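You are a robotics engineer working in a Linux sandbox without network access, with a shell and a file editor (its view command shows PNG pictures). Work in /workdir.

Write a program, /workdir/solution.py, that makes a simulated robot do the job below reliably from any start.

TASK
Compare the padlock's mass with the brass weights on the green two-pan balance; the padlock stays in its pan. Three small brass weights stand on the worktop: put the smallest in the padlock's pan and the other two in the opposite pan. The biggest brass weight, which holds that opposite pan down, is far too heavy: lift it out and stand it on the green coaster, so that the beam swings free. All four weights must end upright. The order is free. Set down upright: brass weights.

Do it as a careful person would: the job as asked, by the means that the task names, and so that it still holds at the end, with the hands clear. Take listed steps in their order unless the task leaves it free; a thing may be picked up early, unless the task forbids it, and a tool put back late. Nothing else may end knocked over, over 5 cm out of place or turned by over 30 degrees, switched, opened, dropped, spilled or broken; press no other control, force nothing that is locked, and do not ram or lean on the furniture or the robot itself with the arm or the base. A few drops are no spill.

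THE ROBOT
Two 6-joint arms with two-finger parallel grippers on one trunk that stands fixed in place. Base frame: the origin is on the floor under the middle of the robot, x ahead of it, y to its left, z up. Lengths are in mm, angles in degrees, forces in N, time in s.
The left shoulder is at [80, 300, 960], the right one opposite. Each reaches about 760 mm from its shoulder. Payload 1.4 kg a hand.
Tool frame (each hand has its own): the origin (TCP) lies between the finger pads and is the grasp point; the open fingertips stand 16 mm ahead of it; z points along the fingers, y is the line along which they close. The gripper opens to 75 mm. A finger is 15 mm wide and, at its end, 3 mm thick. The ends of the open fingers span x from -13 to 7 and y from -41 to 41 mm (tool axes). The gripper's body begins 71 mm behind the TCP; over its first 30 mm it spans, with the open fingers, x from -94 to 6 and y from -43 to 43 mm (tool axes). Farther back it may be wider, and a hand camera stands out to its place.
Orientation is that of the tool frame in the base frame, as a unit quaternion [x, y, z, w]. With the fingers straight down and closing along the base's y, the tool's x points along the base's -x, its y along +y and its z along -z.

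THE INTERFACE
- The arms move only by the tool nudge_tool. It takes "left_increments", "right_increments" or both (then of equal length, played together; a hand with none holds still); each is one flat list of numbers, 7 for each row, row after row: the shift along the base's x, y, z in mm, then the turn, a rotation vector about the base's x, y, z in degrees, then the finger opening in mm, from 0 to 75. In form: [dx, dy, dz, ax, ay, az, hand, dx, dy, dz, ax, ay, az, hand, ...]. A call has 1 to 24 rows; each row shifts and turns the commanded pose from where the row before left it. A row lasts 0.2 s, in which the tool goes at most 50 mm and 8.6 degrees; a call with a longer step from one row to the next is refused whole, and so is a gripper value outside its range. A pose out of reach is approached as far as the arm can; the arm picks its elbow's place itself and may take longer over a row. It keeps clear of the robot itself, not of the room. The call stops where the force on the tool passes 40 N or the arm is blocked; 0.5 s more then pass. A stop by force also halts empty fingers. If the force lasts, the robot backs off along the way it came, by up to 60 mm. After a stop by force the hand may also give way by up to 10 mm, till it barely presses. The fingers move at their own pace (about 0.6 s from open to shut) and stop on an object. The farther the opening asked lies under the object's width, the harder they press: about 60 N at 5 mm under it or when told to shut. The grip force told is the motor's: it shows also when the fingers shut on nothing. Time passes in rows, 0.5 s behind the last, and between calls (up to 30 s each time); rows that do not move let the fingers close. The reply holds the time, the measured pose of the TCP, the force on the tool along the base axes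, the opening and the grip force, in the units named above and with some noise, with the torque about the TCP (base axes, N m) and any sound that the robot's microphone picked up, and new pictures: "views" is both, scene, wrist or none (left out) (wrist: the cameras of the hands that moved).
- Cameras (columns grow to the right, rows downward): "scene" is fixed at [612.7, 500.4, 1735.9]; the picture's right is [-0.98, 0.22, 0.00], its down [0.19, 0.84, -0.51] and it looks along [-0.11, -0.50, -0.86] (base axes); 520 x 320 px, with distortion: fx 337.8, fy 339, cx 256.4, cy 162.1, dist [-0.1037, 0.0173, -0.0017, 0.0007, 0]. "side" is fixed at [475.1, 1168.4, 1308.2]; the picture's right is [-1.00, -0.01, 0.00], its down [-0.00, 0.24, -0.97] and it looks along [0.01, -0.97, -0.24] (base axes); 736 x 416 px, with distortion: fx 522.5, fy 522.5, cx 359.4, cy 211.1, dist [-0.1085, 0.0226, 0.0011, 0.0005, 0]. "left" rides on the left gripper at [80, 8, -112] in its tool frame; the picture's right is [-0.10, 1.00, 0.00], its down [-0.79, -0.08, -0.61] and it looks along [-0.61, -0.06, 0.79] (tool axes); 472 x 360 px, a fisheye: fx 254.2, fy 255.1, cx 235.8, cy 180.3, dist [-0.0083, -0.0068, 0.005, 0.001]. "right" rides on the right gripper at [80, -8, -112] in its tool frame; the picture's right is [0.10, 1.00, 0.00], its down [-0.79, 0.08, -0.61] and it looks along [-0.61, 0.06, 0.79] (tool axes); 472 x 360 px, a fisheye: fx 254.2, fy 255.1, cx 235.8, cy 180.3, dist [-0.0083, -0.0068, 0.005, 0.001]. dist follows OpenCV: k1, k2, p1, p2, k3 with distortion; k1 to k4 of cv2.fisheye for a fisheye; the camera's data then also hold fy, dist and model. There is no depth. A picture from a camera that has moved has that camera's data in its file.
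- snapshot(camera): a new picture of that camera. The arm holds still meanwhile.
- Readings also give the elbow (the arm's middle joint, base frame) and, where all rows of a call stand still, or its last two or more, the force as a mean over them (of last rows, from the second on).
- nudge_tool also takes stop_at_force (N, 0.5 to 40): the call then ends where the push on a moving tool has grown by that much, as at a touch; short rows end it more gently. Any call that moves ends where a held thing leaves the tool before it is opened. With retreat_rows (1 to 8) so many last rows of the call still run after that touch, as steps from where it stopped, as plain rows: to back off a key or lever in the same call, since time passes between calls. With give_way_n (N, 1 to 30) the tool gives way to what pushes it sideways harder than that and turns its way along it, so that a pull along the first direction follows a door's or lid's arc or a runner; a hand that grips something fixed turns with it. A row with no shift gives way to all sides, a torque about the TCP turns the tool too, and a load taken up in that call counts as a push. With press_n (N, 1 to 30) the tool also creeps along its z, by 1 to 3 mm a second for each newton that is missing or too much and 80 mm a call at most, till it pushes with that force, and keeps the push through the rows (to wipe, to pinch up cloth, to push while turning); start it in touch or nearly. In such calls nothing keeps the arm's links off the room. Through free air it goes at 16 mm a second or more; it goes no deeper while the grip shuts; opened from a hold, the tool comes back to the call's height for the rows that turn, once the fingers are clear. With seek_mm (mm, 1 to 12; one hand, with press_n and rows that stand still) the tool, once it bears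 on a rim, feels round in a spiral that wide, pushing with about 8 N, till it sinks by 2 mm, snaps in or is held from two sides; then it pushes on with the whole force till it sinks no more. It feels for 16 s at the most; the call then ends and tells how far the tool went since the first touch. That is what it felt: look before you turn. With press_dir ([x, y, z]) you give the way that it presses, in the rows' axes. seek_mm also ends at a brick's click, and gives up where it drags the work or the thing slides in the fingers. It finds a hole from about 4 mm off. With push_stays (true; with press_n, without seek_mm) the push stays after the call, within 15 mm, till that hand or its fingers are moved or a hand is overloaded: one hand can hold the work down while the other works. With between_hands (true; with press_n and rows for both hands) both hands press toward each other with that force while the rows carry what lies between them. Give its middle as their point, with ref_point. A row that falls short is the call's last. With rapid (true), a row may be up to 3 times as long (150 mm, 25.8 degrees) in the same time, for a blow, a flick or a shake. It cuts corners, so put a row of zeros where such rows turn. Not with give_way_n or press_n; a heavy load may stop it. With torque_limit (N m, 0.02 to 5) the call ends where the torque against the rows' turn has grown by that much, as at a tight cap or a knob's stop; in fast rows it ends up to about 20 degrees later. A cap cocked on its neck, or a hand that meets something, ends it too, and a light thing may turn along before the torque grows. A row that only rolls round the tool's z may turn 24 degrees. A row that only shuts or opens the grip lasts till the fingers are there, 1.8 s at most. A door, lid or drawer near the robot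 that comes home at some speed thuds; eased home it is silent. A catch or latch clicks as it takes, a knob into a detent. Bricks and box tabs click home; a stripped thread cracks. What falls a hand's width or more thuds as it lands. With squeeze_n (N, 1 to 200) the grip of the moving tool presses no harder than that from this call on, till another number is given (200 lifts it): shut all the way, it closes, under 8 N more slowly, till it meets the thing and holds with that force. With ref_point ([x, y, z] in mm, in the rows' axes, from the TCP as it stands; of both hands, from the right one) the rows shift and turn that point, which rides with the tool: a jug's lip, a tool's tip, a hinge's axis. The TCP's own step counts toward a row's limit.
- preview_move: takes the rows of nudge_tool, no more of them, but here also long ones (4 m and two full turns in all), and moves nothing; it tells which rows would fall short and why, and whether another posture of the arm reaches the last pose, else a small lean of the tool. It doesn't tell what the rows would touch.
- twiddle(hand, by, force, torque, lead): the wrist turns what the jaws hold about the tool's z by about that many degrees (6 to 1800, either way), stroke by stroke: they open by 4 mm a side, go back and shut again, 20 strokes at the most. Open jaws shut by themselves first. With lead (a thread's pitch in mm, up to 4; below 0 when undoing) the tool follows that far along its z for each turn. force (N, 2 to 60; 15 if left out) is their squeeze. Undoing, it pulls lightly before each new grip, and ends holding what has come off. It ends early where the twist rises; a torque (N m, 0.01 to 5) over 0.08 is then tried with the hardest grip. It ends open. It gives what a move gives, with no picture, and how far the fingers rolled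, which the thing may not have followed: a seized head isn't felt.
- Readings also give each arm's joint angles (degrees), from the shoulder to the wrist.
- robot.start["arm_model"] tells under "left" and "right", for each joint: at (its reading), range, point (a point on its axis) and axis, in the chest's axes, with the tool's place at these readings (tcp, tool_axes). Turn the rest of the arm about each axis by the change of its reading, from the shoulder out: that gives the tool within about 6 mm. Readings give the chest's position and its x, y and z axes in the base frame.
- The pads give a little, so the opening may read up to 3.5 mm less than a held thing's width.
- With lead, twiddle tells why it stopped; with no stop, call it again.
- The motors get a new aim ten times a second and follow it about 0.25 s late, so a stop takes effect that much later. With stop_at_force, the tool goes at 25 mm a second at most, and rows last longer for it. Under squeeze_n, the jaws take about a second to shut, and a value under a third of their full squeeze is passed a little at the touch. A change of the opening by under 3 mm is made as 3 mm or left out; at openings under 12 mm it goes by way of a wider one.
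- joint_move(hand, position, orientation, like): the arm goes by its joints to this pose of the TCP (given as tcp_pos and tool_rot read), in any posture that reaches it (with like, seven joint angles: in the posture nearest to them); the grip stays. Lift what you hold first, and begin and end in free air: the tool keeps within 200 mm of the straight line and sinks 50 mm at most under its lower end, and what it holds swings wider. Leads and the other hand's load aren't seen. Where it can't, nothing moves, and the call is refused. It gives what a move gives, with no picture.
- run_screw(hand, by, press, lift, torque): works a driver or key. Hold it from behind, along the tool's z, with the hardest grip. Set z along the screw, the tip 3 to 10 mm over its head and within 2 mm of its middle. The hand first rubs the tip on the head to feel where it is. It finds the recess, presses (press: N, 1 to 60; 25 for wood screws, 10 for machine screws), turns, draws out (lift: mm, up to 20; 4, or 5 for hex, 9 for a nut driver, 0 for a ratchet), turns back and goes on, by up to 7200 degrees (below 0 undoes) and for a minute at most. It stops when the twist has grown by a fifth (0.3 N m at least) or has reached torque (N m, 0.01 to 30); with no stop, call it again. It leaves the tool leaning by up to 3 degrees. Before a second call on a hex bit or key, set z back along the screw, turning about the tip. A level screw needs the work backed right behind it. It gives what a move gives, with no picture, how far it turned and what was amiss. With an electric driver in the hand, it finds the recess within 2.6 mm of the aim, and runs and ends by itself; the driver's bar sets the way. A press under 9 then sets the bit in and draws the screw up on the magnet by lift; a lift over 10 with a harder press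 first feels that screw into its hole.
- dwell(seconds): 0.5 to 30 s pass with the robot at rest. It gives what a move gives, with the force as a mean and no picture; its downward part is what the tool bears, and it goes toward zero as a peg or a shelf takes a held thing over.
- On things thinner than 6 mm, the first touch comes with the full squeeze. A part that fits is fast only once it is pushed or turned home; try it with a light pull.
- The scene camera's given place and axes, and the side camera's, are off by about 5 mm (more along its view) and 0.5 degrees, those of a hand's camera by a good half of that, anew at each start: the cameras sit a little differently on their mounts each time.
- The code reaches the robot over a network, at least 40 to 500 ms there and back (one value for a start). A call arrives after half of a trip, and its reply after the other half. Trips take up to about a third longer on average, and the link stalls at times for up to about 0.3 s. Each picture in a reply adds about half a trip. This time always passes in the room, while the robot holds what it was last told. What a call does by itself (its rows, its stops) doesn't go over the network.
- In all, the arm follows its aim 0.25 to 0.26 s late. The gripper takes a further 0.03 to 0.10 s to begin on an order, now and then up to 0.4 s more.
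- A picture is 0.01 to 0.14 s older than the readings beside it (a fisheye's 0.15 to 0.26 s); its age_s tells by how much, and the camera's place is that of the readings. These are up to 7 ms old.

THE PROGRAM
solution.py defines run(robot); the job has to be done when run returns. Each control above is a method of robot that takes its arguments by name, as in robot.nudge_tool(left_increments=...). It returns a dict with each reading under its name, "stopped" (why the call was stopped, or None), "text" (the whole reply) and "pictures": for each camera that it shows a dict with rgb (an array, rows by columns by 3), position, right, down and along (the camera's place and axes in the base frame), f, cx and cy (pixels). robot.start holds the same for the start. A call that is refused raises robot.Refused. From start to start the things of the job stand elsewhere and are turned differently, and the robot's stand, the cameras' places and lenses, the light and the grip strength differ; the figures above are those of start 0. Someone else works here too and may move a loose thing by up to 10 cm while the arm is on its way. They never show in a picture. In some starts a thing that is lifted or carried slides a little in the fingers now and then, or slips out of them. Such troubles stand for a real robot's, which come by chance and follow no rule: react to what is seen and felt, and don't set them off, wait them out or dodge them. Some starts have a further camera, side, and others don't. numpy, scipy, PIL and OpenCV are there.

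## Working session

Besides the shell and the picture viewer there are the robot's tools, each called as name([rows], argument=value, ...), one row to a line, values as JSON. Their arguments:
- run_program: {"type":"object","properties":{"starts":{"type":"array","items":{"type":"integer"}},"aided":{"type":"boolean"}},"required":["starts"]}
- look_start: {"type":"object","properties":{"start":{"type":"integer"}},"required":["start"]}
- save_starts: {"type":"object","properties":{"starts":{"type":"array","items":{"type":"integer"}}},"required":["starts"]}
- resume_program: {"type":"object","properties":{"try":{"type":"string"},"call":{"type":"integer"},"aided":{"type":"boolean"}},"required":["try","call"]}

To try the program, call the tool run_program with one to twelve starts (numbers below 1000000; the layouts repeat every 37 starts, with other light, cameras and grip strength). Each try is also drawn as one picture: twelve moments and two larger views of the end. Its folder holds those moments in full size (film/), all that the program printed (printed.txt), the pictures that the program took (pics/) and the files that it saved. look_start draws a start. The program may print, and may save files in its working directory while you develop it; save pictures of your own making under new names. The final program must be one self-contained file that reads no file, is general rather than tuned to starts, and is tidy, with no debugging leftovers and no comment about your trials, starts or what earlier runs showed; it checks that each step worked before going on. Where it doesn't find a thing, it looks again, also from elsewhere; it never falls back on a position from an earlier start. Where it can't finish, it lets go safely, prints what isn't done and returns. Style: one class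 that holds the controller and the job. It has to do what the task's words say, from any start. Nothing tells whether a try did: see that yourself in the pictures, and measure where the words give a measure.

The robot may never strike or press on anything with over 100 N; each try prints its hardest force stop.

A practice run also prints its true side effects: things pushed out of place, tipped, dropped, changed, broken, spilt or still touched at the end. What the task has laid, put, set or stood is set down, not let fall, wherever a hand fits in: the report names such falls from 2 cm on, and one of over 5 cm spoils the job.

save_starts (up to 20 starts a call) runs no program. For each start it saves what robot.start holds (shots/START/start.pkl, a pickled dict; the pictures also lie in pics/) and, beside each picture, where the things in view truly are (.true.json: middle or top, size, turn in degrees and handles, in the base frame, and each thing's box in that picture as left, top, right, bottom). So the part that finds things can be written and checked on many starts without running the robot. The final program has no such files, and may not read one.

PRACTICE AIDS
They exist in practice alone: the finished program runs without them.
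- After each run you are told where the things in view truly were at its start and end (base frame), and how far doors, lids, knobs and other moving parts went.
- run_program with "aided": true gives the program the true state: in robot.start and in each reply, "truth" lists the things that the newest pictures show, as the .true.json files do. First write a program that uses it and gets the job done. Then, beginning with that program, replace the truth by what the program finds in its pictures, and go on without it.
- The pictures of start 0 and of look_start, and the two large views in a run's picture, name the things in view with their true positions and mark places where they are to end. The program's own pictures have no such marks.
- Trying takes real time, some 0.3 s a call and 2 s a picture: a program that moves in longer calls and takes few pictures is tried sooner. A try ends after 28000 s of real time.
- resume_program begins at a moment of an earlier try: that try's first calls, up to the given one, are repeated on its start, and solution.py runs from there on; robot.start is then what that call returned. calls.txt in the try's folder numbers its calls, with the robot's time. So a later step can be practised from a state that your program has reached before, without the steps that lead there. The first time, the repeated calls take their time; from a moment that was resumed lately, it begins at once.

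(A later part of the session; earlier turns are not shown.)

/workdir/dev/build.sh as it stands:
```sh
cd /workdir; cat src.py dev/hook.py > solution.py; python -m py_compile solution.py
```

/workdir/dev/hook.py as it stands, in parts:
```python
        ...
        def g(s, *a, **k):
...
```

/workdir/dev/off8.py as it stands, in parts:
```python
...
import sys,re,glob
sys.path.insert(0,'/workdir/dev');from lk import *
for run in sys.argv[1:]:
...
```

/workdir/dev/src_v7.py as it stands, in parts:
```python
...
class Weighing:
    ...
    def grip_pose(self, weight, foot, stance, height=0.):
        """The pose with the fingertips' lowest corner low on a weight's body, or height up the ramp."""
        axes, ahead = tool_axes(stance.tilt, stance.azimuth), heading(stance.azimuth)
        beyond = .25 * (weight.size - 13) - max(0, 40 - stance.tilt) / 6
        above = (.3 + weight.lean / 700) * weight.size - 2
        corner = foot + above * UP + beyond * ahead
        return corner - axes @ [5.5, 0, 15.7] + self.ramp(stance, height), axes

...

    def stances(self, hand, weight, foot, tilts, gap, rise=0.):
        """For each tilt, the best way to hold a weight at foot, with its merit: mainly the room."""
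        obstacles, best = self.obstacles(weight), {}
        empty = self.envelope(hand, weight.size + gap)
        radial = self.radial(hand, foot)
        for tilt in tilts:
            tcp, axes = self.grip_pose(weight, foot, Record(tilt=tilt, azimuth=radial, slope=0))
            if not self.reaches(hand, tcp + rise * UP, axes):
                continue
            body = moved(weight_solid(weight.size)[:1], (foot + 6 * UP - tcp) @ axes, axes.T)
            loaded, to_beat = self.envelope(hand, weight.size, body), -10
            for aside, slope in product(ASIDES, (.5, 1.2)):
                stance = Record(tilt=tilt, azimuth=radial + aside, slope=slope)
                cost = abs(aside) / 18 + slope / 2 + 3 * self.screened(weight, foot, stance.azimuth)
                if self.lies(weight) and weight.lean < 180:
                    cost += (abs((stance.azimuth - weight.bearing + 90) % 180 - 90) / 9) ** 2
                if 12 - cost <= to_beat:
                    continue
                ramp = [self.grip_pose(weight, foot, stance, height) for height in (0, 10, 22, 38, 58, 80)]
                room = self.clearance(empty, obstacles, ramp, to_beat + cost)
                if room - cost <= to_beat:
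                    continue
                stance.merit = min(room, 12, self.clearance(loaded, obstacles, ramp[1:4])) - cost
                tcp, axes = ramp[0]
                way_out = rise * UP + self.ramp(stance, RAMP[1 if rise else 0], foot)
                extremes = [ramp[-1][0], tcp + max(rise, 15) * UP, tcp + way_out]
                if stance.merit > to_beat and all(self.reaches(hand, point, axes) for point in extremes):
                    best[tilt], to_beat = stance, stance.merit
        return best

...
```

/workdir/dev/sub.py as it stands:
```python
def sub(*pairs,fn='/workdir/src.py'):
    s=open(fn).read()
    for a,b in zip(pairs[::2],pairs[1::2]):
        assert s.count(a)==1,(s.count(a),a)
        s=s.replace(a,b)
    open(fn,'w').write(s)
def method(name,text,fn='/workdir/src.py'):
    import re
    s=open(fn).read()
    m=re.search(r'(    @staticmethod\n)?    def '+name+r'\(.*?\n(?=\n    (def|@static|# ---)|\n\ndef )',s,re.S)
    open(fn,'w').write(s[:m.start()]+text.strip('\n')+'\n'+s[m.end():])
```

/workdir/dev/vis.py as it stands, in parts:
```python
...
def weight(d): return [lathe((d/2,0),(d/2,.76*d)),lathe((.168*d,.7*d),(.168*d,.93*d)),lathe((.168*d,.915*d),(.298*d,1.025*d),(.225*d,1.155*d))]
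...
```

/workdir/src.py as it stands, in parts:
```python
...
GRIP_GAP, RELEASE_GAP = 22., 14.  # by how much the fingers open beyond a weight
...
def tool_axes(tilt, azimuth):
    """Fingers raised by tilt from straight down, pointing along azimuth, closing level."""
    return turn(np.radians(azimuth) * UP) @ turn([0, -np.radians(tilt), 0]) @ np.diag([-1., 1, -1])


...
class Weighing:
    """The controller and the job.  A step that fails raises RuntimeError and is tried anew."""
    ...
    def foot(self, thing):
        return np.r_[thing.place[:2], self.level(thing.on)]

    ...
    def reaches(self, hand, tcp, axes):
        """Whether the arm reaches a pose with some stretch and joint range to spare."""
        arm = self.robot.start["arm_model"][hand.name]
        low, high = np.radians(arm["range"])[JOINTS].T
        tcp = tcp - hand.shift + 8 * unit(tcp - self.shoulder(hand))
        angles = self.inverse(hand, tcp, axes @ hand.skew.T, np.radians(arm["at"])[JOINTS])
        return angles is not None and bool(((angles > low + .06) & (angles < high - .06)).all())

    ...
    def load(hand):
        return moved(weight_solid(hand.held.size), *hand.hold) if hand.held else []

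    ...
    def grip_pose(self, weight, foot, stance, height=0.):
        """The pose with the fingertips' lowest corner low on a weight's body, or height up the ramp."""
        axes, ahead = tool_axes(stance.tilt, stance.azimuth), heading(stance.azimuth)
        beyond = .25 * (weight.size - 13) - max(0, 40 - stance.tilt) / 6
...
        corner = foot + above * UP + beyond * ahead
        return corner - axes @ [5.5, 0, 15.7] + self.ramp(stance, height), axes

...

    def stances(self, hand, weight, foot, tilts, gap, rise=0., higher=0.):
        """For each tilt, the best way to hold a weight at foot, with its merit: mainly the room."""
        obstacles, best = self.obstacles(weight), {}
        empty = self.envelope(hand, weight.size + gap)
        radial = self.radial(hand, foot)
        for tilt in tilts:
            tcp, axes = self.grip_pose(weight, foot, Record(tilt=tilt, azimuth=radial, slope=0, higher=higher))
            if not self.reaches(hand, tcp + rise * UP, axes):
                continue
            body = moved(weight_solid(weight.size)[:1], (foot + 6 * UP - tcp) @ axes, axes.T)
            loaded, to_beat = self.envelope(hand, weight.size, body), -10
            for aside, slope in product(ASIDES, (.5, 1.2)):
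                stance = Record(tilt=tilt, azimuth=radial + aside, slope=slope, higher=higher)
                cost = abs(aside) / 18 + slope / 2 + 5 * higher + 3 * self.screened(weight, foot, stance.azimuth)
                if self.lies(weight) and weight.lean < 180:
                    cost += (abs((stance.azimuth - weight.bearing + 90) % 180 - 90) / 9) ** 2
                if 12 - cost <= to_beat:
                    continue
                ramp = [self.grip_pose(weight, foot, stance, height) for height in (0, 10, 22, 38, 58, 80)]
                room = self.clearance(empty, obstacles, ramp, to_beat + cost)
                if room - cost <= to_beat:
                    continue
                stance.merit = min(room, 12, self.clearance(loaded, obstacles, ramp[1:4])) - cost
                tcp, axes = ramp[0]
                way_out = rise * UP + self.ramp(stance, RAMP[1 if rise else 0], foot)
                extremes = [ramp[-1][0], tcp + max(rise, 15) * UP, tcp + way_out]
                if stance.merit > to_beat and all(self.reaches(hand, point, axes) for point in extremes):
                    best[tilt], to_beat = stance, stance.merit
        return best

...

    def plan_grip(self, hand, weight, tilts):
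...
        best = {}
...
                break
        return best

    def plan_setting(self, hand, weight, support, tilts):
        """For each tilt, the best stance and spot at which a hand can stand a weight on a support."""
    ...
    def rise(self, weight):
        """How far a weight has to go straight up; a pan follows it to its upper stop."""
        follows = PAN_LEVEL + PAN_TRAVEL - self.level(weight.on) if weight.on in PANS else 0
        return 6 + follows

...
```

run_program(starts=[246,221,283], aided=true)

```text
start 246: the program ran to its end; ended at 341 s after 154 calls; force stops 0; side effects: none; picture: runs/035_start246/film.png
truly, at the start (base frame, mm): 20 g brass weight middle [534.0, 121.0, 909.0], turned -66.0 degrees; left balance pan top [680.0, 99.0, 1012.0], turned -90.0 degrees; 100 g brass weight middle [527.0, -108.0, 915.0], turned 8.0 degrees; right balance pan top [680.0, -99.0, 980.0], turned -90.0 degrees; 50 g brass weight middle [661.0, -170.0, 912.0], turned 70.0 degrees; 500 g brass weight middle [700.0, -99.0, 1006.0], turned 0.0 degrees; green coaster middle [544.0, 248.0, 902.0], turned -107.0 degrees; dishwasher start button middle [508.0, -212.0, 783.0], slid to -0.0 (shut 0.0, open 2.0); dishwasher power button middle [508.0, 126.0, 783.0], slid to -0.0 (shut 0.0, open 2.0); dishwasher program dial middle [499.0, 67.0, 789.0], turned to -0.0 degrees (shut 0.0, open 240.0); black patterned coffee saucer middle [713.0, 310.0, 908.0], turned 0.0 degrees; black patterned coffee cup middle [720.0, 313.0, 931.0], turned 19.0 degrees; right balance pan middle [680.0, -99.0, 982.0], turned to -9.0 degrees (shut -12.0, open 12.0); left balance pan middle [680.0, 99.0, 1013.0], turned to -9.0 degrees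 (shut -12.0, open 12.0); padlock middle [695.0, 96.0, 1019.0], turned 0.0 degrees; two-pan balance middle [680.0, 0.0, 967.0], turned -90.0 degrees
truly, at the end (base frame, mm): 20 g brass weight middle [658.0, 108.0, 989.0], turned -63.0 degrees; left balance pan top [680.0, 99.0, 980.0], turned -90.0 degrees; 100 g brass weight middle [695.0, -121.0, 1027.0], turned 2.0 degrees; right balance pan top [680.0, -99.0, 1012.0], turned -90.0 degrees; 50 g brass weight middle [755.0, -189.0, 912.0], turned 70.0 degrees; 500 g brass weight middle [547.0, 256.0, 931.0], turned 32.0 degrees; green coaster middle [544.0, 248.0, 902.0], turned -107.0 degrees; dishwasher start button middle [508.0, -212.0, 783.0], slid to -0.0 (shut 0.0, open 2.0); black patterned coffee cup middle [720.0, 313.0, 931.0], turned 19.0 degrees; black patterned coffee saucer middle [713.0, 310.0, 908.0], turned 0.0 degrees; dishwasher power button middle [508.0, 126.0, 783.0], slid to -0.0 (shut 0.0, open 2.0); right balance pan middle [680.0, -99.0, 1013.0], turned to 9.0 degrees (shut -12.0, open 12.0); dishwasher program dial middle [499.0, 67.0, 789.0], turned to -0.0 degrees (shut 0.0, open 240.0); left balance pan middle [680.0, 99.0, 982.0], turned to 9.0 degrees (shut -12.0, open 12.0); padlock middle [693.0, 97.0, 988.0], turned -1.0 degrees; water glass middle [730.0, 590.0, 963.0], turned 25.0 degrees
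truly, parts that move: dishwasher start button slides from 0 (shut) to 2 (open) mm: -0 at the start, -0 to -0 on the way, -0 at the end; dishwasher power button slides from 0 (shut) to 2 (open) mm: -0 at the start, -0 to -0 on the way, -0 at the end; dishwasher program dial turns from 0 (shut) to 240 (open) degrees: -0 at the start, -0 to -0 on the way, -0 at the end; right balance pan turns from -12 (shut) to 12 (open) degrees: -9 at the start, -9 to -9 on the way, -9 at the end; left balance pan turns from -12 (shut) to 12 (open) degrees: -9 at the start, -9 to -9 on the way, -9 at the end; balance beam turns from -9 (shut) to 9 (open) degrees: 9 at the start, -9 to 9 on the way, -9 at the end; coffee machine button slides from 0 (shut) to 3 (open) mm: -0 at the start, -0 to -0 on the way, -0 at the end; right balance pan turns from -12 (shut) to 12 (open) degrees: 9 at the start, 9 to 9 on the way, 9 at the end
Trouble: the 500 g weight slipped out.
Trouble: the 50 g weight is not where it was.
Trouble: neither hand reaches the 50 g weight and its place.
Trouble: neither hand reaches the 50 g weight and its place.
Trouble: neither hand reaches the 50 g weight and its place.
Trouble: neither hand reaches the 50 g weight and its place.
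Trouble: neither hand reaches the 50 g weight and its place.
Trouble: neither hand reaches the 50 g weight and its place.
Trouble: neither hand reaches the 50 g weight and its place.
Trouble: neither hand reaches the 50 g weight and its place.
Trouble: neither hand reaches the 50 g weight and its place.
Trouble: neither hand reaches the 50 g weight and its place.
Trouble: neither hand reaches the 50 g weight and its place.
Not done: the 50 g weight is not seen standing in its place.

start 221: the program ran to its end; ended at 292 s after 155 calls; force stops 0; side effects: none; picture: runs/035_start221/film.png
truly, at the start (base frame, mm): 20 g brass weight middle [612.0, 25.0, 909.0], turned -177.0 degrees; left balance pan top [680.0, 49.0, 1012.0], turned -90.0 degrees; 100 g brass weight middle [598.0, -150.0, 915.0], turned -90.0 degrees; right balance pan top [680.0, -149.0, 980.0], turned -90.0 degrees; 50 g brass weight middle [566.0, -98.0, 912.0], turned -86.0 degrees; 500 g brass weight middle [700.0, -149.0, 1006.0], turned 0.0 degrees; green coaster middle [541.0, 170.0, 902.0], turned -108.0 degrees; dishwasher start button middle [508.0, -262.0, 783.0], slid to -0.0 (shut 0.0, open 2.0); dishwasher power button middle [508.0, 76.0, 783.0], slid to -0.0 (shut 0.0, open 2.0); black patterned coffee saucer middle [713.0, 260.0, 908.0], turned 0.0 degrees; dishwasher program dial middle [499.0, 17.0, 789.0], turned to 0.0 degrees (shut 0.0, open 240.0); black patterned coffee cup middle [720.0, 263.0, 931.0], turned 19.0 degrees; right balance pan middle [680.0, -149.0, 982.0], turned to -9.0 degrees (shut -12.0, open 12.0); two-pan balance middle [680.0, -50.0, 967.0], turned -90.0 degrees; balance beam middle [680.0, -50.0, 965.0], turned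 to 9.0 degrees (shut -9.0, open 9.0); corner drawer middle [717.0, 492.0, 765.0], slid to 0.0 (shut 0.0, open 379.0)
truly, at the end (base frame, mm): 20 g brass weight middle [659.0, 56.0, 1005.0], turned 146.0 degrees; left balance pan top [680.0, 50.0, 996.0], turned -90.0 degrees; 100 g brass weight middle [681.0, -170.0, 1011.0], turned -108.0 degrees; right balance pan top [680.0, -150.0, 996.0], turned -90.0 degrees; 50 g brass weight middle [652.0, -138.0, 1008.0], turned -117.0 degrees; 500 g brass weight middle [544.0, 174.0, 931.0], turned 43.0 degrees; green coaster middle [541.0, 170.0, 902.0], turned -108.0 degrees; dishwasher start button middle [508.0, -262.0, 783.0], slid to -0.0 (shut 0.0, open 2.0); black patterned coffee cup middle [720.0, 263.0, 931.0], turned 19.0 degrees; right balance pan middle [680.0, -150.0, 997.0], turned to 0.1 degrees (shut -12.0, open 12.0); black patterned coffee saucer middle [713.0, 260.0, 908.0], turned 0.0 degrees; dishwasher power button middle [508.0, 76.0, 783.0], slid to -0.0 (shut 0.0, open 2.0); water glass middle [730.0, 540.0, 963.0], turned 25.0 degrees; left balance pan middle [680.0, 50.0, 997.0], turned to 0.1 degrees (shut -12.0, open 12.0); dishwasher program dial middle [499.0, 17.0, 789.0], turned to 0.0 degrees (shut 0.0, open 240.0); balance beam middle [680.0, -50.0, 965.0], turned to -0.1 degrees (shut -9.0, open 9.0)
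truly, parts that move: dishwasher start button slides from 0 (shut) to 2 (open) mm: -0 at the start, -0 to -0 on the way, -0 at the end; dishwasher power button slides from 0 (shut) to 2 (open) mm: -0 at the start, -0 to -0 on the way, -0 at the end; dishwasher program dial turns from 0 (shut) to 240 (open) degrees: 0 at the start, 0 to 0 on the way, 0 at the end; right balance pan turns from -12 (shut) to 12 (open) degrees: -9 at the start, -9 to -9 on the way, -9 at the end; balance beam turns from -9 (shut) to 9 (open) degrees: 9 at the start, -9 to 9 on the way, -0.1 at the end; corner drawer slides from 0 (shut) to 379 (open) mm: 0 at the start, 0 to 0 on the way, 0 at the end; left balance pan turns from -12 (shut) to 12 (open) degrees: -9 at the start, -9 to -9 on the way, -9 at the end; coffee machine button slides from 0 (shut) to 3 (open) mm: -0 at the start, -0 to -0 on the way, -0 at the end
Trouble: the 100 g weight is not where it was.

start 283: the program ran to its end; ended at 283 s after 143 calls; force stops 0; side effects: none; picture: runs/035_start283/film.png
truly, at the start (base frame, mm): 20 g brass weight middle [534.0, 121.0, 909.0], turned -66.0 degrees; left balance pan top [680.0, 99.0, 1012.0], turned -90.0 degrees; 100 g brass weight middle [527.0, -108.0, 915.0], turned 8.0 degrees; right balance pan top [680.0, -99.0, 980.0], turned -90.0 degrees; 50 g brass weight middle [661.0, -170.0, 912.0], turned 70.0 degrees; 500 g brass weight middle [700.0, -99.0, 1006.0], turned 0.0 degrees; green coaster middle [544.0, 248.0, 902.0], turned -107.0 degrees; dishwasher start button middle [508.0, -212.0, 783.0], slid to -0.0 (shut 0.0, open 2.0); dishwasher power button middle [508.0, 126.0, 783.0], slid to -0.0 (shut 0.0, open 2.0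); dishwasher program dial middle [499.0, 67.0, 789.0], turned to 0.0 degrees (shut 0.0, open 240.0); black patterned coffee saucer middle [713.0, 310.0, 908.0], turned 0.0 degrees; black patterned coffee cup middle [720.0, 313.0, 931.0], turned 19.0 degrees; right balance pan middle [680.0, -99.0, 982.0], turned to -9.0 degrees (shut -12.0, open 12.0); left balance pan middle [680.0, 99.0, 1013.0], turned to -9.0 degrees (shut -12.0, open 12.0); padlock middle [695.0, 96.0, 1019.0], turned 0.0 degrees; two-pan balance middle [680.0, 0.0, 967.0], turned -90.0 degrees
truly, at the end (base frame, mm): 20 g brass weight middle [658.0, 107.0, 1005.0], turned -63.0 degrees; left balance pan top [680.0, 100.0, 996.0], turned -90.0 degrees; 100 g brass weight middle [695.0, -122.0, 1011.0], turned 1.0 degrees; right balance pan top [681.0, -100.0, 996.0], turned -90.0 degrees; 50 g brass weight middle [655.0, -105.0, 1008.0], turned 36.0 degrees; 500 g brass weight middle [548.0, 255.0, 931.0], turned 31.0 degrees; green coaster middle [544.0, 248.0, 902.0], turned -107.0 degrees; dishwasher start button middle [508.0, -212.0, 783.0], slid to -0.0 (shut 0.0, open 2.0); black patterned coffee cup middle [720.0, 313.0, 931.0], turned 19.0 degrees; black patterned coffee saucer middle [713.0, 310.0, 908.0], turned 0.0 degrees; dishwasher power button middle [508.0, 126.0, 783.0], slid to -0.0 (shut 0.0, open 2.0); left balance pan middle [680.0, 100.0, 997.0], turned to -0.0 degrees (shut -12.0, open 12.0); dishwasher program dial middle [499.0, 67.0, 789.0], turned to 0.0 degrees (shut 0.0, open 240.0); right balance pan middle [681.0, -100.0, 997.0], turned to -0.0 degrees (shut -12.0, open 12.0); padlock middle [695.0, 98.0, 1004.0], turned 0.0 degrees; water glass middle [730.0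, 590.0, 963.0], turned 25.0 degrees
truly, parts that move: dishwasher start button slides from 0 (shut) to 2 (open) mm: -0 at the start, -0 to -0 on the way, -0 at the end; dishwasher power button slides from 0 (shut) to 2 (open) mm: -0 at the start, -0 to -0 on the way, -0 at the end; dishwasher program dial turns from 0 (shut) to 240 (open) degrees: 0 at the start, 0 to 0 on the way, 0 at the end; right balance pan turns from -12 (shut) to 12 (open) degrees: -9 at the start, -9 to -9 on the way, -9 at the end; left balance pan turns from -12 (shut) to 12 (open) degrees: -9 at the start, -9 to -9 on the way, -9 at the end; balance beam turns from -9 (shut) to 9 (open) degrees: 9 at the start, -9 to 9 on the way, 0 at the end; coffee machine button slides from 0 (shut) to 3 (open) mm: -0 at the start, -0 to -0 on the way, -0 at the end; right balance pan turns from -12 (shut) to 12 (open) degrees: 9 at the start, 9 to 9 on the way, 9 at the end
```

```bash
cd /workdir && cat > /tmp/e7.py <<'EOF'
import sys,re; sys.path.insert(0,'/workdir/dev')
from sub import *
sub('''        above = (.3 + weight.lean / 700) * weight.size - 2
''','''        above = (.3 + stance.higher + weight.lean / 700) * weight.size - 2
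''',
'''gap, rise=0.):''','''gap, rise=0., higher=0.):''',
'''Record(tilt=tilt, azimuth=radial, slope=0))''','''Record(tilt=tilt, azimuth=radial, slope=0, higher=higher))''',
''', slope=slope)''',''', slope=slope, higher=higher)''',
'''slope / 2 + 3 *''','''slope / 2 + 5 * higher + 3 *''')
method('plan_grip','''
    def plan_grip(self, hand, weight, tilts):
        """For each tilt, the best grip; where room or reach is short, a standing weight is taken higher up."""
        best = {}
        for higher in (0, .2, .4):
            grips = self.stances(hand, weight, self.foot(weight), tilts, GRIP_GAP, self.rise(weight), higher)
            best.update({tilt: grip for tilt, grip in grips.items()
                         if tilt not in best or grip.merit > best[tilt].merit})
            if weight.lean or any(grip.merit > 3 for grip in best.values()):
                break
        return best
''')
EOF
cp src.py dev/src_v7.py; python /tmp/e7.py && cat > dev/off10.py <<'EOF'
import sys,pickle,time,numpy as np
sys.path.insert(0,'.');from src import *
r=Record(start=pickle.load(open(f'shots/24/start.pkl','rb')));j=Weighing(r)
j.balance=np.r_[680,0,0,-16.];j.coaster=np.array([544,248.])
w=j.weights[3];w.on='worktop';w.goal='right pan';h=j.hands[1]
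tilts=[40,44,48,52,54,56,58,60,62,64,68]
for p in [(661,-170),(720,-200),(735,-200),(745,-200),(755,-189),(765,-200),(775,-200)]:
    w.place=np.array(p,float);t0=time.time()
    G=j.plan_grip(h,w,tilts)
    print(p,round(np.hypot(p[0]-60,p[1]+300)),[f"t{t} a{g.azimuth:.0f} s{g.slope} h{g.higher} m{g.merit:.0f}" for t,g in sorted(G.items()) if g.merit>-7],f'{time.time()-t0:.0f}s')
for tilt in (52,56,60,64):
    print(tilt,max(d for d in range(600,800,2) if j.reaches(h,np.array([60+d,-300,920.]),tool_axes(tilt,0))))
EOF
python dev/off10.py; grep -E "^plan|scan_worktop" runs/035_start246/log.txt | tail -1 | cut -c1-220; grep " look " runs/035_start246/log.txt | tail -2
```

```text
(661, -170) 615 ['t48 a37 s0.5 h0 m-6', 't52 a37 s0.5 h0 m-5', 't54 a60 s1.2 h0 m-2', 't56 a60 s1.2 h0 m-0', 't58 a52 s0.5 h0.2 m-2', 't60 a52 s0.5 h0.4 m-4'] 1s
(720, -200) 668 ['t52 a21 s1.2 h0 m5', 't54 a21 s1.2 h0 m7', 't56 a21 s0.5 h0 m2', 't58 a9 s0.5 h0 m-3'] 0s
(735, -200) 682 ['t56 a20 s1.2 h0.2 m5', 't58 a20 s0.5 h0.2 m-0', 't60 a8 s0.5 h0.2 m-5'] 0s
(745, -200) 692 ['t58 a20 s0.5 h0.2 m-0', 't60 a20 s0.5 h0.4 m-2'] 0s
(755, -189) 704 [] 0s
(765, -200) 712 [] 0s
(775, -200) 722 [] 0s
52 670
56 684
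60 700
64 714
 scan_worktop [0.83, 0.91, 0.65] 500:coaster[551. 252.6] 20:left pan[664.8 103.8] 100:right pan[701.8 -125.4] 50:worktop[759.9 -195.8] c[549.1 247.8]
 look #151 r True 0.64/6 sh[-0.6 -7.  1.1] sk[1.3 0.9 -0.5] sw-15.7
 look #153 r True 0.62/1 sh[-1.2 -4.9 2.2] sk[1.3 0.4 -0.7] sw-15.7
```

```bash
cd /workdir && sh dev/build.sh && wc -l src.py solution.py && python -c "import ast;ast.parse(open('solution.py').read())" && ls runs | tail -5
```

```text
  1310 src.py
  1379 solution.py
  2689 total
033_start24
034_start24
035_start221
035_start246
035_start283
```

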